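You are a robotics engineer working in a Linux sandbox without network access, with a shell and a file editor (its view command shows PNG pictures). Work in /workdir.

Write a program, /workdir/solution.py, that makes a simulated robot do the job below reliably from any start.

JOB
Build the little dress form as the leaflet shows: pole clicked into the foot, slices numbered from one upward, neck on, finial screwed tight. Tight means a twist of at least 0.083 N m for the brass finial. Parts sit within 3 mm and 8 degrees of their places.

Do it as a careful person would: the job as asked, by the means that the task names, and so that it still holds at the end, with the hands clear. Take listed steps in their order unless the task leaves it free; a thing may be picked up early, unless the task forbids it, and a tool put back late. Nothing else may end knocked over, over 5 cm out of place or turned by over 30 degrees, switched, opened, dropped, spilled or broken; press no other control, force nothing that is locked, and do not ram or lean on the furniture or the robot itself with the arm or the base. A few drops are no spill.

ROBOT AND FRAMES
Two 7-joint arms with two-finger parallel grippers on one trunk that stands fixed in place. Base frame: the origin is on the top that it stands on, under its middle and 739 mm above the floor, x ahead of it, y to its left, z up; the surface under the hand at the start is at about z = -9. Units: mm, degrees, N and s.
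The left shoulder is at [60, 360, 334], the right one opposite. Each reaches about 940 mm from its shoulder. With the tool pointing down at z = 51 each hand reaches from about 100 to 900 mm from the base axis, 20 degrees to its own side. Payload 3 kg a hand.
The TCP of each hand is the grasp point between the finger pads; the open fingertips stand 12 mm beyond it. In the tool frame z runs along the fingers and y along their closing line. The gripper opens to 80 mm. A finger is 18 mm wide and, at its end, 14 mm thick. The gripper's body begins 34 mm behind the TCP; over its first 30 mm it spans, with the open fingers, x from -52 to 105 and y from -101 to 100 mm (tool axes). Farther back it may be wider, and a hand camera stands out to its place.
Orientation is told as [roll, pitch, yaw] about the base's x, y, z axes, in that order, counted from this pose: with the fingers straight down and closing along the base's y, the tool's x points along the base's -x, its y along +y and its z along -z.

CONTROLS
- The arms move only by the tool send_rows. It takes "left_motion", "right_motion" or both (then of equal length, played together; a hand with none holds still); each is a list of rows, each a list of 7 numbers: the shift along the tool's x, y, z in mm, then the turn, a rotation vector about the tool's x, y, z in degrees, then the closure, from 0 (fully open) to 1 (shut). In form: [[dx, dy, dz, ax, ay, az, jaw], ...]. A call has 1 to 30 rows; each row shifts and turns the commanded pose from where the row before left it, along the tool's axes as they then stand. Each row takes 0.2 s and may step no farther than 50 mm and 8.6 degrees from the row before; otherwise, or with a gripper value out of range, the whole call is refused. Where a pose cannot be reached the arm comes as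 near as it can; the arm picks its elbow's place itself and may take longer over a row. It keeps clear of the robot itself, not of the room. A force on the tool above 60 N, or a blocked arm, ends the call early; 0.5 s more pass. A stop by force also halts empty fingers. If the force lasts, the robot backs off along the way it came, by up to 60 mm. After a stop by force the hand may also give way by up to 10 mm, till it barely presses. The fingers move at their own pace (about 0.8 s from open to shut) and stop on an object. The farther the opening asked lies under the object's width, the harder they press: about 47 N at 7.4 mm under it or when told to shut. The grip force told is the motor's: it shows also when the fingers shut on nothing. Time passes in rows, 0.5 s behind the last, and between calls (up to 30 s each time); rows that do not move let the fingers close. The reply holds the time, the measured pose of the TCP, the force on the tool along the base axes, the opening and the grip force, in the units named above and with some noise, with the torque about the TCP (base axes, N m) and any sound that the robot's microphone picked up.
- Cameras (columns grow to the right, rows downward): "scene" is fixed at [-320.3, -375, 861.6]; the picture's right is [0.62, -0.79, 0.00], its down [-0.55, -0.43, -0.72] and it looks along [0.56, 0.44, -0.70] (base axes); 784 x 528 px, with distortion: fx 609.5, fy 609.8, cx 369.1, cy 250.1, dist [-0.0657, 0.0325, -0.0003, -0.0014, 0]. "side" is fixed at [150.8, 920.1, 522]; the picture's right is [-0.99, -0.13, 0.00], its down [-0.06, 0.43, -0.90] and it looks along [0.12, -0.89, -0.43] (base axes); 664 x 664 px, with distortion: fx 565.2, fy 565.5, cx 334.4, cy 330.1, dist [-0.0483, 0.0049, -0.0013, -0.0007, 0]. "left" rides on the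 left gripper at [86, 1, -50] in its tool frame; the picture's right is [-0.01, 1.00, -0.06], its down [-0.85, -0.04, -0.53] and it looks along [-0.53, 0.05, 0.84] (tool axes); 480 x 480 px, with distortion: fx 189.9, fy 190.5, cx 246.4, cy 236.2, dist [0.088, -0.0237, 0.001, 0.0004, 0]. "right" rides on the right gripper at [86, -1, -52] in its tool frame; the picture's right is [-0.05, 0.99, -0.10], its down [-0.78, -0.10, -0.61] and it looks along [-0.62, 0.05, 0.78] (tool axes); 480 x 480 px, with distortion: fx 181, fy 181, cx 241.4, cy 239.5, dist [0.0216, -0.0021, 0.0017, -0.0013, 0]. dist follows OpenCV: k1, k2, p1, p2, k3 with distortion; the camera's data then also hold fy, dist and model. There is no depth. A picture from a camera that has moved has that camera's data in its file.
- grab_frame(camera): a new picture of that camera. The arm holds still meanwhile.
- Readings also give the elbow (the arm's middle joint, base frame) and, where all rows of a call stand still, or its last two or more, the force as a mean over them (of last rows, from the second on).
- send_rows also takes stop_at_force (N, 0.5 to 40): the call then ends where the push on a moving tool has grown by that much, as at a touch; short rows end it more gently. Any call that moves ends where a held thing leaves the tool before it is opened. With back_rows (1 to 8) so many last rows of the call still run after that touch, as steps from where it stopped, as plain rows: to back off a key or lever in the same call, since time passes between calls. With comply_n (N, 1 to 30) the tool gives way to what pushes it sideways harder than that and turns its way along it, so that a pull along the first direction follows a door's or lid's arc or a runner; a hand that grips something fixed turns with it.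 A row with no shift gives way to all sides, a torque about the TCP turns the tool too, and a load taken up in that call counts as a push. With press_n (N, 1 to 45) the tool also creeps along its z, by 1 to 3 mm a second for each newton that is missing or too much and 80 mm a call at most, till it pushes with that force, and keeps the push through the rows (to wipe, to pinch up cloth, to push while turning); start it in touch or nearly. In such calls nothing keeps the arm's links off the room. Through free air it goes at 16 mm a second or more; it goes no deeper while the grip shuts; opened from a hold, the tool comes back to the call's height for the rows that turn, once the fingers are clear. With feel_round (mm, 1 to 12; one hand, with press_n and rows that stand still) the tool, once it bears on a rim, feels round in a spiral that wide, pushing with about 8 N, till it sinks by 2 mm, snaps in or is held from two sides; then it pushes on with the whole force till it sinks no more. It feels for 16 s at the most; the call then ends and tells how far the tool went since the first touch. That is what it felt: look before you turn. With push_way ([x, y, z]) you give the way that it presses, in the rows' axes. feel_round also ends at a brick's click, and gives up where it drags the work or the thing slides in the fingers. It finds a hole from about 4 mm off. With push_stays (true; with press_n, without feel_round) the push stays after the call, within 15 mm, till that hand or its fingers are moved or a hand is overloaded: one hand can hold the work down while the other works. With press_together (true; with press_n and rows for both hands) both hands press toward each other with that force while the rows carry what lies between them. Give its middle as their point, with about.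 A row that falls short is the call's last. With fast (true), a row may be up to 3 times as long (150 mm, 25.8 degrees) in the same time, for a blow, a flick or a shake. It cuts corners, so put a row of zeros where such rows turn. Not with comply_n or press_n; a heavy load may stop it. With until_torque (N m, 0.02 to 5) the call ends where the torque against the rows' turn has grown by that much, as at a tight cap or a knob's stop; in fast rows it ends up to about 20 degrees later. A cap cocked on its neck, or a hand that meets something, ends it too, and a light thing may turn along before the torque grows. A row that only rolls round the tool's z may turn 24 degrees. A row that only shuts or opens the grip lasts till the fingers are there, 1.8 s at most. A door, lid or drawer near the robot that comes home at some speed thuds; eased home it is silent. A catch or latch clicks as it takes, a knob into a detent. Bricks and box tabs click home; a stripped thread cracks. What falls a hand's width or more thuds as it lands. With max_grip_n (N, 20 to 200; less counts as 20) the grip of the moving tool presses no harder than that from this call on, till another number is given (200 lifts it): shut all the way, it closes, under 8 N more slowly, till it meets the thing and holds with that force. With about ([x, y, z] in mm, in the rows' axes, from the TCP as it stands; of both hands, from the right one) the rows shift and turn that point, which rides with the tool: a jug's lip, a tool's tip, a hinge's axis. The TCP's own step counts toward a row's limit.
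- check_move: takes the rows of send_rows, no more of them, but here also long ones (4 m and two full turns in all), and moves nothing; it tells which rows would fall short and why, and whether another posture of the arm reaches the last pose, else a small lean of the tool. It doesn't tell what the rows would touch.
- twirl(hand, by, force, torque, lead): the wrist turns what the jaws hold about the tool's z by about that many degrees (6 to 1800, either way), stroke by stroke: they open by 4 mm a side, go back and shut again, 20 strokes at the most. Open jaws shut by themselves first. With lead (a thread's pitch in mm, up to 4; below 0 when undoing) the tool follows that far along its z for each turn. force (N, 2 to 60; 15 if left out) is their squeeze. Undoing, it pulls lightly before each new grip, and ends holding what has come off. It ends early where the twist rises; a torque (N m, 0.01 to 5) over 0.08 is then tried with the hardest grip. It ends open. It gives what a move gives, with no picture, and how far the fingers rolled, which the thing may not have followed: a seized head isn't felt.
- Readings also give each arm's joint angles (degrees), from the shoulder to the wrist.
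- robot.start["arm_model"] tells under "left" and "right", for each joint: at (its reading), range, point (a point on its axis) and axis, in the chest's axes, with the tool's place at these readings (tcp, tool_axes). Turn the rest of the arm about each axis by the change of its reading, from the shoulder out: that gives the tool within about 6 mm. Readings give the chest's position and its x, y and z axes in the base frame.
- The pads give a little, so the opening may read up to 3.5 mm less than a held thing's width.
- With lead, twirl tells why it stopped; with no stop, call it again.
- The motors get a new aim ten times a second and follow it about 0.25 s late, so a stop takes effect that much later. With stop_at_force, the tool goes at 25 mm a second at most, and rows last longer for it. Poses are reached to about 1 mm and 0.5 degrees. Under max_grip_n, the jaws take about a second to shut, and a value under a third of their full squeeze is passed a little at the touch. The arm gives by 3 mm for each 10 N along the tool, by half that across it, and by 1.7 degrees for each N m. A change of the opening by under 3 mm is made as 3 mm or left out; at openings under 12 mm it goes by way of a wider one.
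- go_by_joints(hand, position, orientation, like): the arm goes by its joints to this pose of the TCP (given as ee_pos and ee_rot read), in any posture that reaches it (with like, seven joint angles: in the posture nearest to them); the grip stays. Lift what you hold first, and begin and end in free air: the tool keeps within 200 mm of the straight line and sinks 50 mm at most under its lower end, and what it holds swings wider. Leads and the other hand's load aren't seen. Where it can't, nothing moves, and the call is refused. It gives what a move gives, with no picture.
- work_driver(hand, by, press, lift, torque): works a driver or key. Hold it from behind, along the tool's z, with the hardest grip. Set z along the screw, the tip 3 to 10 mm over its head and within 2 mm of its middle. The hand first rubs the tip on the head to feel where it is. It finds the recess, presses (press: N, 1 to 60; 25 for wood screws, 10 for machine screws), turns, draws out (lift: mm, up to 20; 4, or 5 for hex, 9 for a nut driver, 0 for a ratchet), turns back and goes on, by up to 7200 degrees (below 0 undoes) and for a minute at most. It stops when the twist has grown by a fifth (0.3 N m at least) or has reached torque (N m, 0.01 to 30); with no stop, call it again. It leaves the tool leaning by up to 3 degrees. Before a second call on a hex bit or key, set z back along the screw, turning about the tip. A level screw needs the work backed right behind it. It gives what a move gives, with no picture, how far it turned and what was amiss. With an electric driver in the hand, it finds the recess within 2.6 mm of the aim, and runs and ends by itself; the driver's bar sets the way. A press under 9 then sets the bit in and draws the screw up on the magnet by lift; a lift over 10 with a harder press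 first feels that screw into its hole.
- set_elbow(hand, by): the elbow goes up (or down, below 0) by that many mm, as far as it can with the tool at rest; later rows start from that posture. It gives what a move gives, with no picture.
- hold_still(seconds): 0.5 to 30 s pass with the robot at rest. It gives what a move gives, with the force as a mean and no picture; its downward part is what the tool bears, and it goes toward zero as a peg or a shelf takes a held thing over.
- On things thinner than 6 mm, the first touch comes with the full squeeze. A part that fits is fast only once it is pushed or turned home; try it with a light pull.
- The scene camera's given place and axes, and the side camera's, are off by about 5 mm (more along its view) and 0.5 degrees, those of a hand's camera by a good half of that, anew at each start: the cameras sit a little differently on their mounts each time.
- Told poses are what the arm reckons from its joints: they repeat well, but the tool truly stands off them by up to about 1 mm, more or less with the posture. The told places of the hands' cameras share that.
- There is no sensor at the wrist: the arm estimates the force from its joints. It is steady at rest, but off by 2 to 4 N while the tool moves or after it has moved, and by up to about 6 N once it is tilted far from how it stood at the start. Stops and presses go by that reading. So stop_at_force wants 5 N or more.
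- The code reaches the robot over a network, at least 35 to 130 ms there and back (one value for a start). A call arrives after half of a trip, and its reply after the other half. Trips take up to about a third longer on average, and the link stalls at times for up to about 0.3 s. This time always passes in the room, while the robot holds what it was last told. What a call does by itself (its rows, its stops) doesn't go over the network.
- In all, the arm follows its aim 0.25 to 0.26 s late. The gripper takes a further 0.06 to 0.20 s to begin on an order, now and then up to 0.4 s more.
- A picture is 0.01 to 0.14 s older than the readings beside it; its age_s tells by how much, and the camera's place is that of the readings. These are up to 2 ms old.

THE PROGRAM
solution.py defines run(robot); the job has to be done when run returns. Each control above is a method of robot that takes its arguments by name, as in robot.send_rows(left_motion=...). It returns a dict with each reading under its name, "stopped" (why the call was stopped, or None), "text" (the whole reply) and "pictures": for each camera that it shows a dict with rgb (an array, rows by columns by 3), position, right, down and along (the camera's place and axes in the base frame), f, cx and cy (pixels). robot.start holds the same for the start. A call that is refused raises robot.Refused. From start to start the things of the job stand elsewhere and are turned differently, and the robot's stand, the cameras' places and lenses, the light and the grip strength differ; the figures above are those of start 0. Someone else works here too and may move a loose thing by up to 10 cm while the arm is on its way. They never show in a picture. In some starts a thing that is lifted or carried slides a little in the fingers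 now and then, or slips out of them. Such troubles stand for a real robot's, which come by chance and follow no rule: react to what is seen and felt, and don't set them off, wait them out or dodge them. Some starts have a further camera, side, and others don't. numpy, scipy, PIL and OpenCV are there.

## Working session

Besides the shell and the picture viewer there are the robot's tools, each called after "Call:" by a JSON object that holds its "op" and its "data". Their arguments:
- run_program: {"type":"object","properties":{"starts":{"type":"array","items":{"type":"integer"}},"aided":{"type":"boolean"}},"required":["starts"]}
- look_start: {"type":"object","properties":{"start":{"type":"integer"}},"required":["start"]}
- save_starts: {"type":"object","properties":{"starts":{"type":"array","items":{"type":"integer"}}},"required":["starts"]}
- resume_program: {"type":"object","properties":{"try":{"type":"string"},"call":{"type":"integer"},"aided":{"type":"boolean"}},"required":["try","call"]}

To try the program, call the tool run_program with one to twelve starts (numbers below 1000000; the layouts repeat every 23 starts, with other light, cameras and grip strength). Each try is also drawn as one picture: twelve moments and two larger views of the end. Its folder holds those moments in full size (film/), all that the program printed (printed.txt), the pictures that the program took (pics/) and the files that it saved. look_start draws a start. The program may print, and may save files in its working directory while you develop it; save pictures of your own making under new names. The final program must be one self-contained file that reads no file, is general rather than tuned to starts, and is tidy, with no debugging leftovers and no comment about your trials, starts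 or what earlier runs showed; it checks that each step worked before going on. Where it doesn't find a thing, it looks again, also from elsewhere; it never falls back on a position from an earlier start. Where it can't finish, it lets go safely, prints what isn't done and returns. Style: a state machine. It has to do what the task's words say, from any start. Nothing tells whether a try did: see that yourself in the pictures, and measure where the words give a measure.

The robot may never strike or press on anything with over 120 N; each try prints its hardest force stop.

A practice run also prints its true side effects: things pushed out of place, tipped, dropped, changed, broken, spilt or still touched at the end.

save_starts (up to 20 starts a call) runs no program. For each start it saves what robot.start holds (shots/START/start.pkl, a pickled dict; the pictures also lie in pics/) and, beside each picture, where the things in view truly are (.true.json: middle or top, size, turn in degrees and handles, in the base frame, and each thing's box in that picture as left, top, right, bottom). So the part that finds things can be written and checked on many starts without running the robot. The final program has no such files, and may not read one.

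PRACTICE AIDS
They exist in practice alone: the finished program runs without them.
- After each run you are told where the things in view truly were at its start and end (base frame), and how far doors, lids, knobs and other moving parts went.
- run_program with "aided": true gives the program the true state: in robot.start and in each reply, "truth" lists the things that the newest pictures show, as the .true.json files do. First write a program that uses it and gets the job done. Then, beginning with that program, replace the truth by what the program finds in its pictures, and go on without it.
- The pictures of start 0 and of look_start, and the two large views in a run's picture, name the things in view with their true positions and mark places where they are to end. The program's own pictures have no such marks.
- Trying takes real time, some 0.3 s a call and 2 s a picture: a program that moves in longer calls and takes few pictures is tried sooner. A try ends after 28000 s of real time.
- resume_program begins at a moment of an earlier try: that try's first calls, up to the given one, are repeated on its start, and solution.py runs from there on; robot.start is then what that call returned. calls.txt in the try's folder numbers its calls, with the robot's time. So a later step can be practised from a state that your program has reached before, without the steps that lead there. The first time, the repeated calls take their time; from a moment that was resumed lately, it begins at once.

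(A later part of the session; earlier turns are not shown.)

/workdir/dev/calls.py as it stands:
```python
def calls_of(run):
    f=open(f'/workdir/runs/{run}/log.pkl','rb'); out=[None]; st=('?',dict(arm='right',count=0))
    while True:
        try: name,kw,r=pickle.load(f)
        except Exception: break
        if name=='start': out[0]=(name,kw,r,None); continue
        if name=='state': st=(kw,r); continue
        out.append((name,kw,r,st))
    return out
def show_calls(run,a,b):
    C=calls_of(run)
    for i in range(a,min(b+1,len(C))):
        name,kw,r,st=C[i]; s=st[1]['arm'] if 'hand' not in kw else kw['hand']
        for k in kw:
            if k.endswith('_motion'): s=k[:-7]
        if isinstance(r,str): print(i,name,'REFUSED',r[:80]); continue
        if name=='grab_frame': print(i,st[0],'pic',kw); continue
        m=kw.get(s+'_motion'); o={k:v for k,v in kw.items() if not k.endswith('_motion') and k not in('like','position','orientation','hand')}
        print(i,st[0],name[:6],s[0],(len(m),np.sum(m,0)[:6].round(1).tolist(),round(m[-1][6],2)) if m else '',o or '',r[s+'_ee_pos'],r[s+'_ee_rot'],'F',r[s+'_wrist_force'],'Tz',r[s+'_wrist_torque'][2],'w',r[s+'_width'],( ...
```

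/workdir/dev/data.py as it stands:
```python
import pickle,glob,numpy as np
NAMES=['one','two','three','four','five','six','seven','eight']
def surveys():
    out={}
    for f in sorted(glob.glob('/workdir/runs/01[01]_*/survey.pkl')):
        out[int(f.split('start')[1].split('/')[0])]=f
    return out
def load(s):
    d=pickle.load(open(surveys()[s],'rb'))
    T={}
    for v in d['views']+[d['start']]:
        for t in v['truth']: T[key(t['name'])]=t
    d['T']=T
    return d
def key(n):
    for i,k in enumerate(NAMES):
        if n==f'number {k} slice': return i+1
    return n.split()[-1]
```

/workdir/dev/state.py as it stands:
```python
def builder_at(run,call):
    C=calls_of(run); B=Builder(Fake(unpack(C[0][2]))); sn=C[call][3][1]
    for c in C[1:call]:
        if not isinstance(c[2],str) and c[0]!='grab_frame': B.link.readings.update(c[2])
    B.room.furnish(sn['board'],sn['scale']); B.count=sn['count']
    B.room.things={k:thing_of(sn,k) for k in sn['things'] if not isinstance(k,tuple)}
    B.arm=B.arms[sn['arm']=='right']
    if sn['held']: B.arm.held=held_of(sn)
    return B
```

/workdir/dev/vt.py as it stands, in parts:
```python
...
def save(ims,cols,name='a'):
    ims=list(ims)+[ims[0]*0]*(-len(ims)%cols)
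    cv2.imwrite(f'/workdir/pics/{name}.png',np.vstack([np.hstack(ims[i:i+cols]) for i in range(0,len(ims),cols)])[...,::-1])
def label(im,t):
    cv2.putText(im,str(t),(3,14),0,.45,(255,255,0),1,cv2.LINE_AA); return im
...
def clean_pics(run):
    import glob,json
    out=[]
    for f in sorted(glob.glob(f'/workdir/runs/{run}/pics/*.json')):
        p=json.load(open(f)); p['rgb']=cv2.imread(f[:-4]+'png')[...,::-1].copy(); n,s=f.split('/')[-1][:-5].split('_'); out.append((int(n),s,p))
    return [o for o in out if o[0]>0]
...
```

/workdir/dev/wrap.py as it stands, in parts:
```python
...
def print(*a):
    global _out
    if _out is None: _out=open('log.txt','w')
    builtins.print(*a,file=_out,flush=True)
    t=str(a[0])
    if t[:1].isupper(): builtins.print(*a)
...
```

View /workdir/runs/066_start1122/film.png

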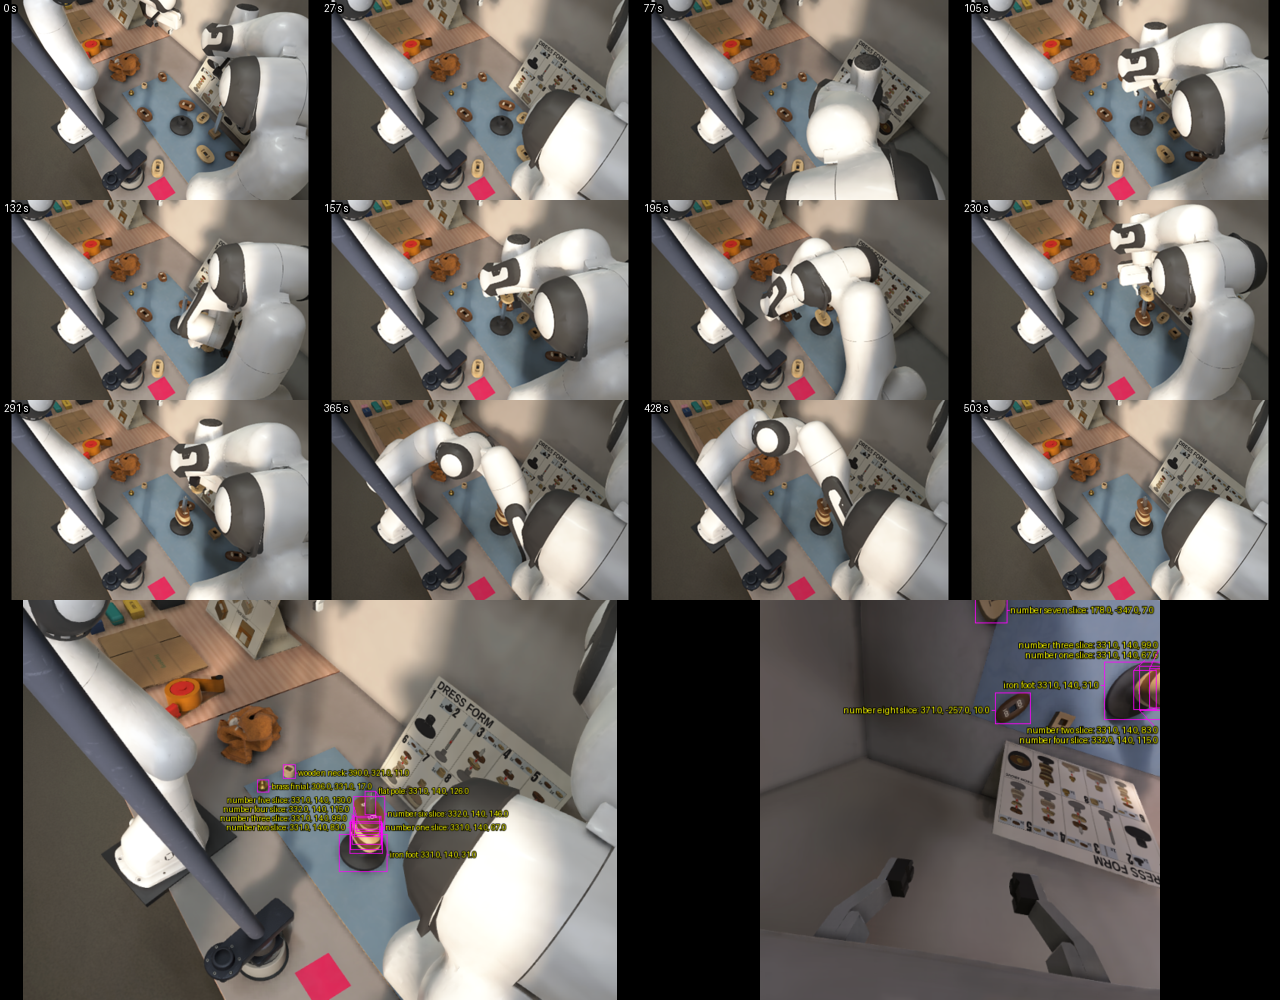

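View /workdir/runs/066_start1129/film.png

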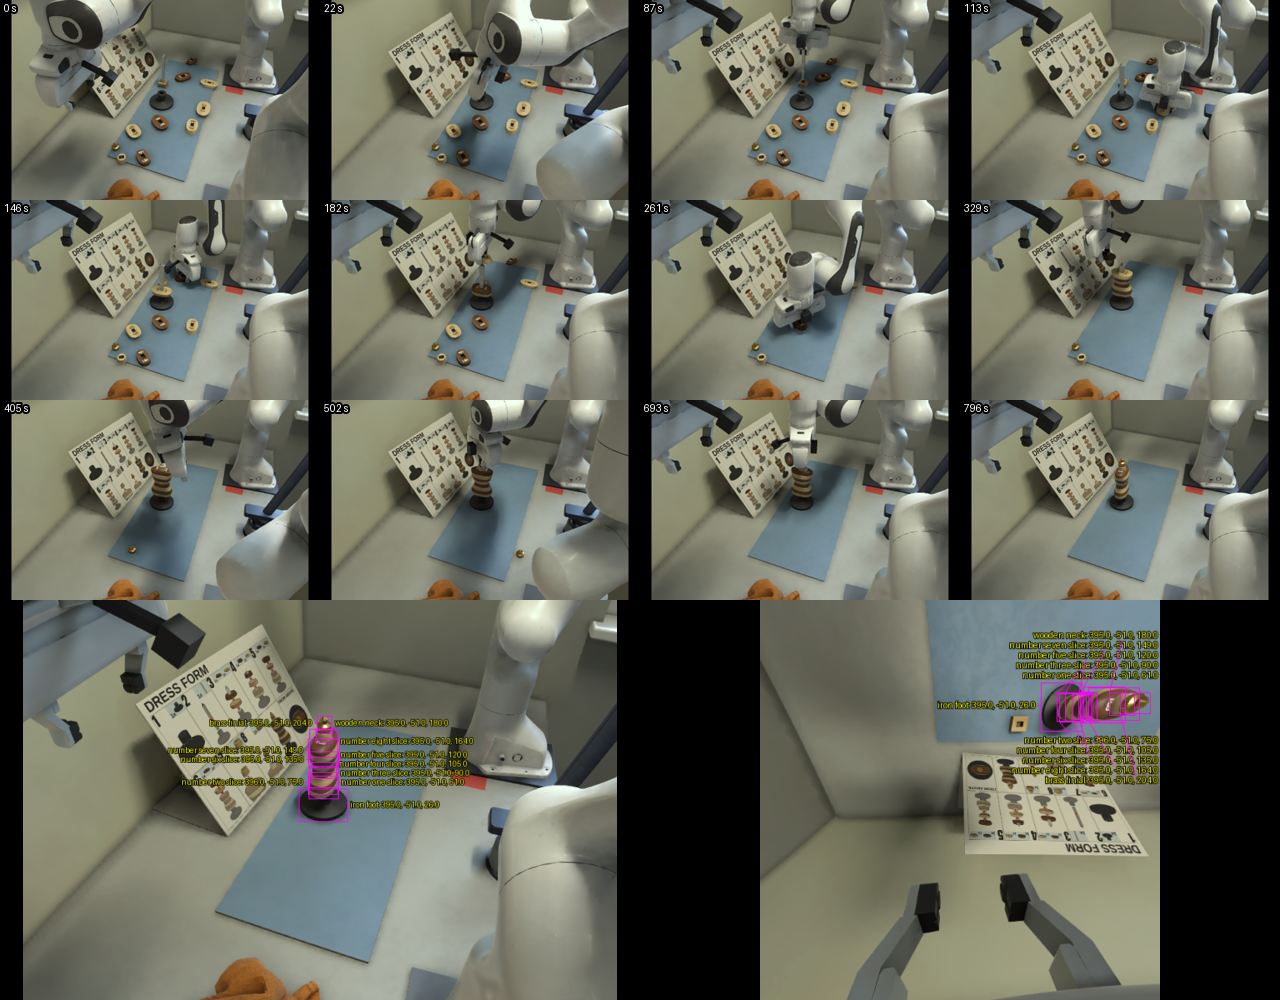

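```bash
cd /workdir && wc -l runs/066_start1122/calls.txt && sed -n 1,3p runs/066_start1122/calls.txt | cut -c1-400; cat dev/vt.py | head -150
```

```text
328 runs/066_start1122/calls.txt
1 1.6 s send_rows
2 3.2 s send_rows
3 4.7 s go_by_joints
import sys; sys.path.insert(0,'/workdir/dev')
from sol import *
import sol, pickle, time
from data import load, key, surveys
def eyes_of(st): return {s:Eye(st['pictures'][s],tool_pose(st[s+'_ee_pos'],st[s+'_ee_rot'])) for s in ('left','right')}
def views_of(d,eyes=None):
    eyes=eyes or eyes_of(d['start'])
    return [View(p,eyes[s],v.get('opening',80)) for v in d['views'] for s,p in v['pictures'].items()]
def true_bodies(T):
    sc=T['board']['size'][0]/656 if 'board' in T else T['pole']['size'][2]/167.2
    B={}
    for k,t in T.items():
        if k not in SHAPES or k in ('board','leaflet'): continue
        z=t['foot_top_z'][0] if t['tilt']<1 else t['centre'][2]-SHAPES[k].height*sc/2
        B[k]=Body(k,SHAPES[k],pose([*t['centre'][:2],z],(0,0,t['yaw'])),sc)
    B['holder']=Body('holder',SHAPES['holder'],moved(B['pole'].T,(0,0,-4)),sc)
    return B
def draw(view,bodies,centre=None,half=60,size=300,others=(),dots=True):
    c=view.project(np.array(centre,float))[0] if centre is not None else np.array([240,240.])
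    k=size/(2*half); M=np.array([[k,0,size/2-k*c[0]],[0,k,size/2-k*c[1]]])
    im=cv2.warpAffine(view.image.astype('u1'),M,(size,size),flags=cv2.INTER_CUBIC)
    for b in bodies if dots else []:
        e=Edges(view,b,[*bodies,*others])
        if not len(e): continue
        pts,px,n,_=e.geometry(view,b); off,tr=e.match(view,px,n,2)
        for p,o,t in zip(px@M[:,:2].T+M[:,2],off,tr):
            cv2.circle(im,tuple((p*8).astype(int)),6,(0,255,0) if abs(o)<.8 and t>.3 else (255,0,0),-1,cv2.LINE_AA,3)
    return im
def near(view,b,size=300,**kw):
    c=b.world(np.array([0,0,b.shape.height/2])); r=norm(b.shape.points-[0,0,b.shape.height/2],axis=1).max()
    half=1.25*r*view.focal[0]/max(30,(c-view.place)@view.T[:3,2])
    return draw(view,[b],c,half,size,**kw)
def save(ims,cols,name='a'):
    ims=list(ims)+[ims[0]*0]*(-len(ims)%cols)
    cv2.imwrite(f'/workdir/pics/{name}.png',np.vstack([np.hstack(ims[i:i+cols]) for i in range(0,len(ims),cols)])[...,::-1])
def label(im,t):
    cv2.putText(im,str(t),(3,14),0,.45,(255,255,0),1,cv2.LINE_AA); return im
def close(run='014_start35'):
    d=pickle.load(open(f'/workdir/runs/{run}/close.pkl','rb')); V=views_of(d); B=true_bodies(d['T'])
    return d,V,B
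def near_views(V,b,n=3):
    c=b.world(np.array([[0,0,b.shape.height*(.9 if b.name=='pole' else .5)]]))
    return sorted([v for v in V if v.shows(c)[0] and np.abs(v.project(c)[0]-240).max()<190],key=lambda v:norm(v.place-c))[:n]
def stock(V,verbose=False):
    room=Room([np.array([60,360,334.]),np.array([60,-360,334.])])
    board=find_board(V); room.furnish(board.T,board.scale)
    foot=room.things['foot']=find_foot(V,room)
    T=board.T@pose(HOLDER_ON_BOARD*board.scale,(0,0,90))
    room.things['holder']=Body('holder',SHAPES['holder'],T,board.scale)
    room.things['pole']=Body('pole',SHAPES['pole'],moved(T,(0,0,4)),board.scale)
    room.things['leaflet']=find_leaflet(V,room)
    room.things.update(find_parts(V,room,[*SLICES,'neck','finial']))
    bs=[board]+[b for k,b in room.things.items() if k!='leaflet']
    q=fit(bs,V,[LOOSE if tilt_of(b.T)>.5 else LEVEL for b in bs],calibrate=True,reaches=(3,3,2,2,1.5))
    room.furnish(board.T,board.scale)
    return room,{b.name:x for b,x in zip(bs,q)}
def report(s,room,q,T):
    bad=[];E=[]
    for k in [*SLICES,'neck','finial','foot','pole','leaflet']:
        b=room.things.get(k); t=T[k]
        if b is None: bad.append(f'{k} MISSING'); continue
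        c=b.world(np.array([96.5,0,0] if k=='leaflet' else [0,0,b.shape.height/2])); e=c-t['centre']; dy=wrap(yaw_of(b.T)-t['yaw']-90*(k=='leaflet'),180)*(k!='finial')
        if k=='leaflet': e[2]=0
        E.append(e[2])
        if norm(e[:2])>(1.3 if k!='leaflet' else 5) or abs(e[2])>2.5 or abs(dy)>2.5 or abs(tilt_of(b.T)-t['tilt'])>2.5: bad.append(f"{k} {e.round(1)} yaw {dy:.1f} tilt {tilt_of(b.T):.0f}/{t['tilt']}")
    print(s,'dz %.1f'%np.median(E),'q',np.array([q.get(k,0) for k in [*SLICES,'neck','finial','foot','pole']]),bad)
exec(open('/workdir/dev/aid.py').read())
class Fake:
    def __init__(s,st): s.start=st
def layout_room(s):
    import json,glob
    st=pickle.load(open(f'/workdir/shots/{s}/start.pkl','rb')); T={}
    for f in glob.glob(f'/workdir/shots/{s}/pics/*.true.json'):
        for t in json.load(open(f))['things']: T[key_(t['name'])]=t
    for k in surveys():
        if k%23==s: d=load(k); T=d['T']; st=d['start']
    link,room,L,R=make_arms(Fake(st)); true_room(room,T)
    for a in (L,R): link.readings[a.side+'_joint angles']=a.park_q
    return link,room,L,R,T
def why(arm,q,opening):
    m,r,l=arm.chain.cover(q,arm.hand(opening)); mv=l>=2; out=[]
    for b in arm.room.stand+arm.room.around+list(arm.room.things.values()):
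        g=b.gap(m[:,mv],(r+8*(l<6))[mv]); i=np.unravel_index(g.argmin(),g.shape); out.append((round(g.min()),b.name,int(l[mv][i[1]]),m[:,mv][i].round().tolist()))
    th,sz,tl=arm.other.chain.cover(arm.other.park_q[None],HAND_ROUGH)
    ap=cdist(m.reshape(-1,3),th[0]).reshape(len(q),len(r),-1)-r[:,None]-sz; i=np.unravel_index(ap.argmin(),ap.shape); out.append((round(ap.min()-10),'other',int(l[i[1]]),int(tl[i[2]])))
    far,near=l>=5,l<=1; own=norm(m[:,far,None]-m[:,None,near],axis=-1)-r[far,None]-r[near]; out.append((round(own.min()-10),'own'))
    return sorted(out,key=lambda x:x[0])[:2]
def unpack(r):
    r=dict(r); r['pictures']={k:{**p,'rgb':cv2.imdecode(p['rgb'],1)} for k,p in r.get('pictures',{}).items()}
    return r
def read_log(run):
    """list of pictures: dict(state, part, view, snap (state at its start), after (next state's snap), truth, call)"""
    import glob
    f=open(glob.glob(f'/workdir/runs/{run}/log.pkl')[0],'rb'); out=[]; rd={}; n=0; pend=[]
    while True:
        try: name,kw,r=pickle.load(f)
        except Exception: break
        if name=='start': st=unpack(r); rd.update(r); continue
        if name=='state':
            for p in pend: p['after']=r
            pend=[]; state,snap=kw,r; continue
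        n+=1
        if isinstance(r,str): continue
        if name!='grab_frame': rd.update(r); continue
        side=kw['camera']; out.append(dict(state=state,part=ORDER[min(snap['count'],10)],snap=snap,after=snap,raw=r,side=side,width=rd[side+'_width'],call=n,start=st,k=len(pend),truth={key_(t['name']):t for t in r.get('truth',[])})); pend.append(out[-1])
    return out
def view_of(p,eye=None):
    if eye is None:
        eye=eyes_of(p['start'])[p['side']]; i=p['side']=='right'; eye.error=p['after']['eyes'][i].copy(); eye.cast=p['after']['casts'][i]
    return View(unpack(p['raw'])['pictures'][p['side']],eye,p['width'])
def thing_of(snap,k):
    T,sc=snap['things'][k]; return Body(k,form_shape(snap['count']) if k=='form' else SHAPES[k],T.copy(),sc)
def held_of(snap): return Body(snap['held'][0],SHAPES[snap['held'][0]],snap['held'][1].copy(),snap['scale'])
def hs(b):
    H=DOWN@b.T; return np.r_[H[:3,3],Rotation.from_matrix(H[:3,:3]).as_euler('xyz',degrees=True)].round(1)
exec(open('/workdir/dev/calls.py').read())
def tours(run):
    """list of surveys: list of picture records"""
    P=[p for p in read_log(run) if p['state']=='survey']; out=[]
    for p in P:
        if p['k']==0: out.append([])
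        out[-1].append(p)
    return out
def tour_views(S,after=False):
    eyes=eyes_of(S[0]['start']); sn=S[0]['after' if after else 'snap']
    for i,s in enumerate(('left','right')): eyes[s].error=sn['eyes'][i].copy(); eyes[s].cast=sn['casts'][i]
    T={}
    for p in S: T.update(p['truth'])
    return [view_of(p,eyes[p['side']]) for p in S],T
def new_room(): return Room([np.array([60,360,334.]),np.array([60,-360,334.])])
exec(open('/workdir/dev/state.py').read())
def clean_pics(run):
    import glob,json
    out=[]
    for f in sorted(glob.glob(f'/workdir/runs/{run}/pics/*.json')):
        p=json.load(open(f)); p['rgb']=cv2.imread(f[:-4]+'png')[...,::-1].copy(); n,s=f.split('/')[-1][:-5].split('_'); out.append((int(n),s,p))
    return [o for o in out if o[0]>0]
def clean_views(run,a=0,b=10,eyes=None):
    st=pickle.load(open(f"/workdir/shots/{run.split('start')[1]}/start.pkl",'rb')); eyes=eyes or eyes_of(st)
    return [View(p,eyes[s],80) for n,s,p in clean_pics(run)[a:b]]
```

```bash
cd /workdir && cat dev/deploy.sh dev/final.sh; cat py; ls dev; tail -70 runs/066_start1129/calls.txt | cut -c1-220
```

```text
#!/bin/sh
cd /workdir; cat src/*.py dev/wrap.py "$@" > solution.py; python3 -m py_compile solution.py && wc -l solution.py
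#!/bin/sh
cd /workdir
python3 - <<'P'
import glob,re
t=''.join(open(f).read() for f in sorted(glob.glob('src/*.py')))
t=''.join(l for l in t.splitlines(True) if 'DEBUG' not in l)
t=re.sub(r'\n{4,}','\n\n\n',t).rstrip()+'\n'
open('solution.py','w').write(t)
P
python3 -m py_compile solution.py && wc -l solution.py; grep -n "open(\|truth\|DEBUG\|pickle" solution.py
#!/bin/sh
# dev helper: build, then run python code from stdin with the dev tools loaded
cd /workdir; rm -f pics/a.png; dev/build.sh
{ echo "import sys; sys.path.insert(0,'/workdir/dev')"; echo "from vt import *"; echo "np.set_printoptions(precision=2,suppress=True,linewidth=170)"; cat; } > /tmp/t_$$.py
OMP_NUM_THREADS=1 OPENBLAS_NUM_THREADS=1 python3 /tmp/t_$$.py "$@"
absent.py
aid.py
base.py
bias.py
brief.py
bstat.py
build.sh
calls.py
close.py
closeups.py
cover.py
data.py
deploy.sh
drift.pkl
drift.py
drop1.py
drop2.py
drops.py
ed.py
edges.py
eights.py
exp.py
exp_self.py
fallen.py
fallen1.py
feas.py
fetches.py
final.sh
firsts.py
footcmp.py
footyaw.py
keep
lay.py
leaf_data.py
leaf_t.py
learn.py
mkresume.py
mounted.py
moved.py
neck2.py
neckdata.py
neckyaw.py
new.pkl
old.pkl
only_survey.py
ov.py
part.sh
perch.py
poler.py
poles.py
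probe_head.py
regrip_all.py
res.py
res2.py
right.py
sheet.py
sol.py
state.py
survey_collect.py
sv.py
t_load.py
twists.py
v0.py
vt.py
w.py
wrap.py
407 688.6 s send_rows
408 690.1 s send_rows
409 691.4 s send_rows
410 692.1 s send_rows
411 693.5 s send_rows
412 694.8 s send_rows
413 695.6 s send_rows
414 696.4 s send_rows
415 697.4 s send_rows
416 699.3 s send_rows
417 700.5 s send_rows
418 701.2 s send_rows
419 708.2 s send_rows
420 709.0 s send_rows
421 710.4 s send_rows
422 711.7 s send_rows
423 712.5 s send_rows
424 715.7 s send_rows
425 716.6 s send_rows
426 718.6 s send_rows
427 719.8 s send_rows
428 720.5 s send_rows
429 727.1 s send_rows
430 727.9 s send_rows
431 729.2 s send_rows
432 730.6 s send_rows
433 731.4 s send_rows
434 734.4 s send_rows
435 735.3 s send_rows
436 737.3 s send_rows
437 738.5 s send_rows
438 739.2 s send_rows
439 749.0 s send_rows
440 749.8 s send_rows
441 751.1 s send_rows
442 752.5 s send_rows
443 753.3 s send_rows
444 756.4 s send_rows
445 757.4 s send_rows
446 759.4 s send_rows
447 760.5 s send_rows
448 761.3 s send_rows
449 762.8 s send_rows
450 763.5 s send_rows
451 764.9 s send_rows
452 766.3 s send_rows
453 767.0 s send_rows
454 767.8 s send_rows
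455 768.8 s send_rows
456 770.8 s send_rows
457 771.9 s send_rows
458 772.7 s send_rows
459 773.7 s send_rows
460 774.4 s send_rows
461 775.8 s send_rows
462 777.2 s send_rows
463 777.9 s send_rows
464 778.7 s send_rows
465 779.7 s send_rows
466 781.8 s send_rows
467 783.0 s send_rows
468 783.8 s send_rows
469 786.0 s send_rows
470 786.8 s send_rows
471 788.1 s send_rows
472 789.5 s send_rows
473 790.7 s send_rows
474 790.8 s grab_frame
475 791.8 s send_rows
476 796.0 s go_by_joints
```

```bash
cd /workdir && dev/deploy.sh && cat dev/wrap.py dev/calls.py dev/state.py dev/part.sh
```

```text
2097 solution.py


# ---- dev wrapper
DEBUG = True
import builtins
_out=None
def print(*a):
    global _out
    if _out is None: _out=open('log.txt','w')
    builtins.print(*a,file=_out,flush=True)
    t=str(a[0])
    if t[:1].isupper(): builtins.print(*a)
import pickle, time, traceback
np.set_printoptions(precision=2, suppress=True, linewidth=170)
def key_(n):
    for i,k in enumerate(['one','two','three','four','five','six','seven','eight']):
        if n==f'number {k} slice': return i+1
    return n.split()[-1]
def pack(r):
    r=dict(r); r['pictures']={k:{**p,'rgb':cv2.imencode('.png',p['rgb'],[cv2.IMWRITE_PNG_COMPRESSION,1])[1]} for k,p in r.get('pictures',{}).items()}
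    return r
class Spy:
    def __init__(s,robot):
        s.r=robot; s.Refused=robot.Refused; s.start=robot.start; s.n=0; s.pics=0; s.truth={}
        s.f=None if 'replay' in vars(type(robot)) else open('log.pkl','wb'); s.put(('start',{},pack(robot.start)))
    def put(s,x):
        if s.f: pickle.dump(x,s.f); s.f.flush()
    def __getattr__(s,name):
        def call(**kw):
            s.n+=1
            try: r=getattr(s.r,name)(**kw)
            except s.Refused as e:
                s.put((name,kw,str(e))); print('   !refused',s.n,name,str(e)[:110]); raise
            s.put((name,kw,pack(r))); s.pics+=name=='grab_frame'
            for t in r.get('truth',[]) if name=='grab_frame' else []: s.truth[key_(t['name'])]=t
            odd=[l[:90] for l in r['text'].split('\n') if l.startswith(('heard','stopped','fingers rolled')) or 'leant' in l or 'short' in l]
            if odd: print('   !',s.n,name,odd)
            return r
        return call
def _state(name):
    old=getattr(Builder,name)
    def new(self):
        spy=self.link.robot; t=time.process_time()
        print(f"{name} {ORDER[min(self.count,10)]} call {spy.n} pic {spy.pics} t {self.link.readings['clock']}")
        spy.put(('state',name,dict(count=self.count,arm=self.arm.side,things={k:(b.T,b.scale) for k,b in self.room.things.items()},board=self.room.board,scale=self.room.scale,
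            eyes=[a.eye.error.copy() for a in self.arms],casts=[a.eye.cast for a in self.arms],held=self.arm.held and (self.arm.held.name,self.arm.held.T),way=self.way,surveys=self.surveys,aims=[(a.aim,a.opening) for a in self.arms])))
        try: return old(self)
        finally:
            a=self.arm
            if name=='survey':
                print('   eyes',[a.eye.error[:3] for a in self.arms],'scale %.3f'%self.room.scale,'cpu %.0f'%(time.process_time()-t),{k:round(np.degrees(np.arccos(b.T[2,2].clip(-1,1)))) for k,b in self.room.things.items() if b.T[2,2]<.9995})
                E=[b.world(b.shape.height/2*UP)-spy.truth[k]['centre'] for k,b in self.room.things.items() if k in spy.truth and k in ORDER]
                if E: print('   err mean',np.mean(E,0),'max',np.abs(E).max(0))
            if name in('fetch','line_up') and a.held:
                H=DOWN@a.held.T
                print('   held',a.side,H[:3,3],Rotation.from_matrix(H[:3,:3]).as_euler('xyz',degrees=True).round(1),'w',a.width,'tool',a.reading('ee_pos'),a.reading('ee_rot'))
            if name=='line_up' and self.way: print('   hover off',(a.T-self.way[1])[:3,3],'form',self.form.T[:3,3],'%.1f'%yaw_of(self.form.T),[spy.truth['foot'][k] for k in('centre','yaw')] if 'foot' in spy.truth else '')
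    setattr(Builder,name,new)
for _s in State:
    if _s is not State.DONE: _state(_s.name.lower())
_run=run
def run(robot):
    try: _run(Spy(robot))
    except Exception: print(traceback.format_exc())
def calls_of(run):
    f=open(f'/workdir/runs/{run}/log.pkl','rb'); out=[None]; st=('?',dict(arm='right',count=0))
    while True:
        try: name,kw,r=pickle.load(f)
        except Exception: break
        if name=='start': out[0]=(name,kw,r,None); continue
        if name=='state': st=(kw,r); continue
        out.append((name,kw,r,st))
    return out
def show_calls(run,a,b):
    C=calls_of(run)
    for i in range(a,min(b+1,len(C))):
        name,kw,r,st=C[i]; s=st[1]['arm'] if 'hand' not in kw else kw['hand']
        for k in kw:
            if k.endswith('_motion'): s=k[:-7]
        if isinstance(r,str): print(i,name,'REFUSED',r[:80]); continue
        if name=='grab_frame': print(i,st[0],'pic',kw); continue
        m=kw.get(s+'_motion'); o={k:v for k,v in kw.items() if not k.endswith('_motion') and k not in('like','position','orientation','hand')}
        print(i,st[0],name[:6],s[0],(len(m),np.sum(m,0)[:6].round(1).tolist(),round(m[-1][6],2)) if m else '',o or '',r[s+'_ee_pos'],r[s+'_ee_rot'],'F',r[s+'_wrist_force'],'Tz',r[s+'_wrist_torque'][2],'w',r[s+'_width'],(r['stopped'] or '')[:30],r.get('heard',''),'t',r['clock'])
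def builder_at(run,call):
    C=calls_of(run); B=Builder(Fake(unpack(C[0][2]))); sn=C[call][3][1]
    for c in C[1:call]:
        if not isinstance(c[2],str) and c[0]!='grab_frame': B.link.readings.update(c[2])
    B.room.furnish(sn['board'],sn['scale']); B.count=sn['count']
    B.room.things={k:thing_of(sn,k) for k in sn['things'] if not isinstance(k,tuple)}
    B.arm=B.arms[sn['arm']=='right']
    if sn['held']: B.arm.held=held_of(sn)
    return B
#!/bin/bash
# part.sh RUN PART [lines]
awk -v p="$2" '/^[a-z_]+ [a-z0-9]+ call/{on=($2==p)} on' runs/$1/log.txt | grep -v -E "reads|knob|hover off|eyes|err mean" | sed 's/; the c.*//; s/send_rows //' | cut -c1-150 | head -${3:-60}
```

Call:
{"op": "run_program", "data": {"starts": [1122,1129], "aided": true}}

```text
start 1122: the program ran to its end; ended at 921 s after 503 calls; force stops 0; side effects: none; picture: runs/067_start1122/film.png
truly, at the start (base frame, mm): iron foot middle [331.0, 14.0, 31.0], turned -114.0 degrees; number one slice middle [284.0, -158.0, 10.0], turned -104.0 degrees; number two slice middle [257.0, 183.0, 10.0], turned 86.0 degrees; number three slice middle [104.0, -51.0, 4.0], turned -142.0 degrees; number four slice middle [507.0, 298.0, 10.0], turned 65.0 degrees; number five slice middle [432.0, -34.0, 10.0], turned 3.0 degrees; number six slice middle [439.0, 70.0, 10.0], turned 109.0 degrees; number seven slice middle [203.0, -320.0, 10.0], turned -89.0 degrees; number eight slice middle [371.0, -257.0, 10.0], turned -55.0 degrees; wooden neck middle [390.0, 321.0, 11.0], turned 98.0 degrees; flat pole middle [397.0, -125.0, 94.0], turned 76.0 degrees; brass finial middle [306.0, 331.0, 17.0], turned 9.0 degrees; leaflet middle [595.0, -76.0, 129.0], turned -105.0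 degrees; blue work board middle [332.0, 3.0, 11.0], turned -104.0 degrees; orange t-shirt middle [426.0, 516.0, 27.0], its own corners (two of the hem, then the upper outer ends) [[430.0, 480.0, 3.0], [440.0, 505.0, -3.0], [522.0, 552.0, -3.0], [320.0, 513.0, -3.0]], the middle of its top edge [418.0, 563.0, -2.0], 21% lying open
truly, at the end (base frame, mm): iron foot middle [332.0, 14.0, 31.0], turned -115.0 degrees; number one slice middle [332.0, 14.0, 67.0], turned 65.0 degrees; number two slice middle [332.0, 14.0, 83.0], turned 68.0 degrees; number three slice middle [332.0, 14.0, 99.0], turned -113.0 degrees; number four slice middle [331.0, 14.0, 114.0], turned 67.0 degrees; number five slice middle [332.0, 14.0, 130.0], turned 63.0 degrees; number six slice middle [332.0, 14.0, 146.0], turned 69.0 degrees; number seven slice middle [332.0, 14.0, 162.0], turned -114.0 degrees; number eight slice middle [332.0, 14.0, 177.0], turned -114.0 degrees; wooden neck middle [332.0, 15.0, 194.0], turned -115.0 degrees; flat pole middle [332.0, 14.0, 126.0], turned 66.0 degrees; brass finial middle [332.0, 14.0, 219.0], turned -22.0 degrees
INSPECT: slice 1 is not to be seen in its place
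FETCH: the finial is not where it was
The finial has taken a twist of at least 0.20 N m.
The dress form is built.

start 1129: the program ran to its end; ended at 562 s after 356 calls; force stops 0; side effects: none; picture: runs/067_start1129/film.png
truly, at the start (base frame, mm): iron foot middle [395.0, -51.0, 26.0], turned -1.0 degrees; number one slice middle [218.0, -55.0, 7.0], turned 89.0 degrees; number two slice middle [348.0, -250.0, 7.0], turned 47.0 degrees; number three slice middle [245.0, 48.0, 7.0], turned -88.0 degrees; number four slice middle [372.0, 233.0, 7.0], turned -45.0 degrees; number five slice middle [445.0, 140.0, 7.0], turned -41.0 degrees; number six slice middle [365.0, 68.0, 7.0], turned 138.0 degrees; number seven slice middle [219.0, -235.0, 7.0], turned -5.0 degrees; number eight slice middle [337.0, -414.0, 4.0], turned -107.0 degrees; wooden neck middle [439.0, 258.0, 8.0], turned 28.0 degrees; flat pole middle [423.0, -167.0, 86.0], turned -88.0 degrees; brass finial middle [479.0, 221.0, 13.0], turned 104.0 degrees; leaflet middle [615.0, -129.0, 126.0], turned -98.0 degrees; orange t-shirt middle [359.0, 439.0, 24.0], its own corners (two of the hem, then the upper outer ends) [[370.0, 404.0, 0.0], [375.0, 431.0, -5.0], [448.0, 491.0, -5.0], [256.0, 418.0, -5.0]], the middle of its top edge [344.0, 484.0, -5.0], 21% lying open; blue work board middle [340.0, -60.0, 8.0], turned -93.0 degrees
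truly, at the end (base frame, mm): iron foot middle [395.0, -51.0, 26.0], turned -22.0 degrees; number one slice middle [395.0, -51.0, 61.0], turned -20.0 degrees; number two slice middle [395.0, -51.0, 75.0], turned -20.0 degrees; number three slice middle [395.0, -51.0, 90.0], turned 160.0 degrees; number four slice middle [395.0, -50.0, 105.0], turned -21.0 degrees; number five slice middle [395.0, -50.0, 120.0], turned -21.0 degrees; number six slice middle [395.0, -51.0, 135.0], turned 155.0 degrees; number seven slice middle [396.0, -51.0, 149.0], turned -21.0 degrees; number eight slice middle [396.0, -51.0, 164.0], turned -20.0 degrees; wooden neck middle [395.0, -50.0, 180.0], turned -21.0 degrees; flat pole middle [395.0, -51.0, 116.0], turned -21.0 degrees; brass finial middle [395.0, -51.0, 204.0], turned 161.0 degrees
The finial has taken a twist of at least 0.13 N m.
The dress form is built.
```

```bash
cd /workdir && dev/part.sh 067_start1122 7 30; ./py <<'E'
P=clean_pics('066_start1122')
for i,(n,s,p) in enumerate(P):
    if 35<=i<62: print(i,n,s,np.round(p['position']),np.round(p['along'],2))
E
```

```text
fetch 7 call 221 pic 48 t 395.4
   recognise 7 0.7
   load 1 0.05 [ -3.59  -4.52 -21.52]
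   load 2 0.12 [ -4.9   -8.   -25.86]
   load 3 0.1 [  0.08  -7.72 -31.  ]
   load 4 0.12 [-21.67  -4.8  -15.74]
   load 5 0.14 [-17.45  -4.37  -8.23]
   load 6 0.08 [ 18.24  -3.76 -16.12]
   load 7 0.63 [-10.7    0.47 -27.14]
   load 8 0.06 [ -0.41   2.14 -14.51]
   load 9 0.04 [  7.61   3.94 -17.02]
   load 10 0.04 [ 0.29  4.77 -9.68]
   load 11 0.07 [  3.13   0.18 -19.92]
   load 12 0.02 [ 12.34   4.16 -16.45]
   load 13 -0.0 [  7.4    5.3  -16.61]
   load 14 0.03 [ 10.31   4.55 -19.38]
   load 15 0.05 [ 2.41  4.82 -8.08]
   load 16 0.12 [  2.89   0.3  -19.57]
   held left [-10.7    0.47 -27.14] [  -1.2   35.8 -179.4] w 50.7 tool [ 209.6 -287.    74.2] [ 0.3 35.9 70.9]
line_up 7 call 232 pic 50 t 412.1
   load 1 0.9 [-10.6    0.64 -27.19]
   form 0.73 tip 0.56 [ 0.11 -0.08  0.04]
   held left [-10.6    0.64 -27.19] [  -1.5   36.7 -179.4] w 50.7 tool [340.9  37.  241.5] [-2.4 36.6 64.9]
lower 7 call 236 pic 51 t 420.3
   lowered 44.8 [0. 0.] off [-0.56  0.01]
inspect 7 call 238 pic 51 t 425.2
   mounted 7 0.9 [0.2  0.28 0.84]
35 219 right [368.  91. 317.] [-0.22 -0.31 -0.93]
36 224 right [443.  61. 172.] [ 0.08 -0.06 -0.99]
37 232 right [442.  60. 172.] [ 0.08 -0.06 -0.99]
38 234 right [345.  44. 342.] [ 0.03 -0.08 -1.  ]
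39 241 right [318. -12. 348.] [ 0.03 -0.09 -1.  ]
40 245 left [ 193. -329.  168.] [ 0.01  0.02 -1.  ]
41 255 left [ 187. -346.  172.] [ 0.    0.02 -1.  ]
42 259 left [ 291. -260.   85.] [-0.71 -0.5  -0.49]
43 269 left [ 280. -264.   96.] [-0.7  -0.52 -0.49]
44 273 left [ 292. -279.   84.] [-0.75 -0.45 -0.49]
45 280 left [ 282. -282.   57.] [-0.75 -0.45 -0.49]
46 284 left [ 292. -278.   84.] [-0.75 -0.45 -0.49]
47 290 left [ 282. -283.   99.] [-0.74 -0.45 -0.49]
48 295 left [ 283. -283.  140.] [-0.75 -0.45 -0.49]
49 299 left [ 292. -279.   85.] [-0.75 -0.45 -0.49]
50 305 left [ 282. -283.   97.] [-0.75 -0.45 -0.5 ]
51 309 left [ 283. -283.  137.] [-0.75 -0.45 -0.5 ]
52 314 left [ 282. -283.  178.] [-0.75 -0.45 -0.5 ]
53 318 left [ 283. -283.  217.] [-0.75 -0.45 -0.5 ]
54 322 left [ 283. -283.  257.] [-0.74 -0.45 -0.5 ]
55 326 left [ 282. -283.  298.] [-0.74 -0.45 -0.5 ]
56 330 left [ 282. -283.  298.] [-0.74 -0.45 -0.5 ]
57 334 left [ 291. -279.   84.] [-0.76 -0.44 -0.49]
58 340 left [ 282. -283.   85.] [-0.75 -0.45 -0.49]
59 344 left [ 282. -281.  125.] [-0.75 -0.45 -0.49]
60 349 left [ 282. -281.  166.] [-0.75 -0.45 -0.49]
61 353 left [ 282. -281.  206.] [-0.75 -0.45 -0.49]
```

```bash
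cd /workdir && dev/part.sh 067_start1129 finial 70; grep -n grab runs/066_start1122/calls.txt | awk '{print $1,$2}' | sed -n 36,62p | tr '\n' ';'
```

```text
fetch finial call 231 pic 50 t 346.7
   recognise finial 0.87
   load 1 0.68 [ -0.44   0.28 -12.44]
   load 2 0.62 [ -0.85   0.25 -12.27]
   load 3 0.64 [ -0.45   0.27 -12.43]
   load 4 0.57 [ -0.69   0.24 -12.32]
   load 5 0.56 [ -1.95   1.24 -12.32]
   load 6 0.63 [ -0.48   0.25 -12.41]
   held right [ -0.44   0.28 -12.44] [   0.2   -0.3 -150.1] w 25.3 tool [479.1 220.7  74.2] [  -0.1   -0.2 -104.9]
line_up finial call 242 pic 52 t 365.9
   load 1 0.78 [ -0.21   0.27 -12.5 ]
   form 0.60 tip 0.42 [ 0.21 -0.14 -0.04]
   held right [ -0.21   0.27 -12.5 ] [   0.5    0.2 -150.8] w 25.3 tool [395.3 -50.8 224.6] [   0.2    0.3 -178.8]
lower finial call 245 pic 53 t 371.4
   ! 247 ['stopped in row 4 (right hand): the force on the tool changed by as much as was asked; the ']
   lowered 3.8 [0. 0.] off [ 0.13 -0.18]
screw finial call 247 pic 53 t 373.7
tighten finial call 249 pic 53 t 380.9
   twist -0.01/0.04 [ 0.3 -0.5  0.1] [395.6 -51.9 207.6] 83.4
regrip finial call 253 pic 53 t 385.2
screw finial call 257 pic 53 t 392.5
tighten finial call 259 pic 53 t 400.7
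   twist 0.00/0.07 [-0.1  1.5  1. ] [395.6 -51.8 203.5] 71.8
regrip finial call 263 pic 53 t 404.9
screw finial call 267 pic 53 t 412.2
tighten finial call 269 pic 53 t 419.9
   twist 0.00/0.04 [ 0.8  1.  -1.4] [395.2 -51.6 203.7] 60.0
regrip finial call 273 pic 53 t 424.2
screw finial call 277 pic 53 t 431.3
tighten finial call 279 pic 53 t 438.8
   twist -0.04/0.11 [-1.8  0.2  0.9] [395.7 -51.1 203.8] 68.1
regrip finial call 283 pic 53 t 443.0
screw finial call 287 pic 53 t 450.1
   ! 289 ['stopped in row 3 (right hand): the torque grew by the amount asked
tighten finial call 289 pic 53 t 452.2
   twist 0.02/0.09 [-0.6  0.3 -0.2] [395.3 -51.6 204.1] -147.2
regrip finial call 293 pic 53 t 456.4
screw finial call 297 pic 53 t 461.3
tighten finial call 299 pic 53 t 468.6
   twist 0.01/0.04 [ 0.4  0.5 -0.6] [395.3 -50.9 204.1] 59.9
regrip finial call 303 pic 53 t 472.9
screw finial call 307 pic 53 t 480.0
tighten finial call 309 pic 53 t 487.7
   twist -0.01/0.04 [ 0.  0. -1.] [395.8 -51.  203.9] 67.7
regrip finial call 313 pic 53 t 492.0
screw finial call 317 pic 53 t 498.9
tighten finial call 319 pic 53 t 507.0
   twist -0.01/0.05 [-0.7 -1.6 -1.5] [396.  -50.9 203.8] 75.7
regrip finial call 323 pic 53 t 511.3
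screw finial call 327 pic 53 t 518.6
   ! 329 ['stopped in row 5 (right hand): the torque grew by the amount asked
tighten finial call 329 pic 53 t 521.4
   twist 0.02/0.04 [ 0.2 -1.2  1.9] [396.1 -50.5 204.5] -145.0
regrip finial call 333 pic 53 t 525.8
screw finial call 337 pic 53 t 530.8
tighten finial call 339 pic 53 t 538.2
   twist 0.18/0.04 [-1.   0.  -0.8] [395.5 -51.1 203.3] 62.6
regrip finial call 343 pic 53 t 542.5
screw finial call 347 pic 53 t 549.3
   ! 349 ['stopped in row 6 (right hand): the torque grew by the amount asked
tighten finial call 349 pic 53 t 552.2
   twist 0.17/0.04 [ 0.7 -0.8  0.6] [396.2 -51.  203.8] -155.4
The finial has taken a twist of at least 0.13 N m.
inspect finial call 352 pic 53 t 555.7
   mounted finial 0.61 [-0.05 -0.15  0.05]
leave finial call 354 pic 54 t 556.9
The dress form is built.
190:190 302.2;194:194 310.0;202:202 320.2;204:204 322.1;210:210 330.9;214:214 339.0;223:223 352.3;227:227 362.5;236:236 375.4;240:240 381.2;246:246 387.4;250:250 393.4;256:256 399.8;260:260 405.7;264:264 412.5;270:270 419.4;274:274 424.7;278:278 430.2;282:282 435.6;286:286 441.0;290:290 446.5;293:293 451.2;297:297 457.8;303:303 464.9;307:307 470.8;311:311 476.5;315:315 482.1;
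```

```bash
cd /workdir && ./py <<'E'
P=clean_pics('066_start1122')
ims=[label(P[i][2]['rgb'].copy(),i) for i in (40,41,42,43,45,57)]
save(ims,3)
E
dev/part.sh 067_start1122 7 0 >/dev/null; ./py <<'E' 
show_calls('067_start1122',221,232)
P=clean_pics('066_start1122')
ims=[label(P[i][2]['rgb'].copy(),i) for i in (40,41,42,43,45,57)]
save(ims,3)
E
```

```text
221 inspect pic {'camera': 'right'}
222 fetch go_by_ r   [479.8, -350.8, 450.1] [0.1, -0.2, 0.0] F [0.1, 1.1, 0.1] Tz 0.0 w 70.7   t 398.3
223 fetch send_r l (3, [0.0, 0.0, 0.0, 0.0, 0.0, 0.0], 0.0) {'max_grip_n': 200} [480.1, 349.8, 449.7] [0.0, -0.2, 0.0] F [1.7, -0.1, 0.7] Tz -0.1 w 79.9   t 399.6
224 fetch go_by_ l   [210.8, -286.8, 73.2] [-0.1, 36.1, 70.7] F [0.7, 2.0, 1.1] Tz -0.03 w 79.9   t 402.6
225 fetch pic {'camera': 'left'}
226 fetch send_r l (2, [0.7, 0.9, 30.2, -0.0, -0.1, -0.3], 0.0)  [203.4, -303.7, 49.0] [0.4, 35.9, 70.8] F [-0.4, 0.5, 2.9] Tz -0.11 w 79.9   t 403.8
227 fetch send_r l (6, [-15.8, -0.1, 21.9, 0.0, 0.0, -0.0], 0.0) {'stop_at_force': 7} [204.0, -303.6, 22.5] [0.4, 35.9, 70.9] F [0.4, 1.5, -1.0] Tz 0.03 w 79.9   t 405.6
228 fetch send_r l (4, [-2.9, -0.0, 4.0, 0.0, 0.0, -0.0], 0.0) {'stop_at_force': 7} [203.8, -303.7, 17.6] [0.4, 35.9, 70.9] F [0.2, 1.0, 1.0] Tz -0.01 w 79.9   t 407.0
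229 fetch send_r l (3, [0.0, 0.0, 0.0, 0.0, 0.0, 0.0], 0.43) {'max_grip_n': 20} [203.9, -303.8, 18.2] [0.1, 36.0, 70.7] F [0.1, 0.5, 4.3] Tz -0.09 w 50.7   t 409.6
230 fetch send_r l (4, [18.8, 0.1, -25.9, 0.0, 0.0, -0.0], 0.43)  [203.3, -303.8, 49.1] [0.3, 35.9, 70.8] F [0.8, 0.2, 1.2] Tz -0.06 w 50.7   t 411.1
231 fetch send_r l (2, [0.0, 0.0, -30.0, 0.0, 0.0, -0.0], 0.43)  [209.6, -287.0, 74.2] [0.3, 35.9, 70.9] F [0.1, -0.2, 1.1] Tz -0.05 w 50.7   t 412.1
232 fetch pic {'camera': 'left'}
```

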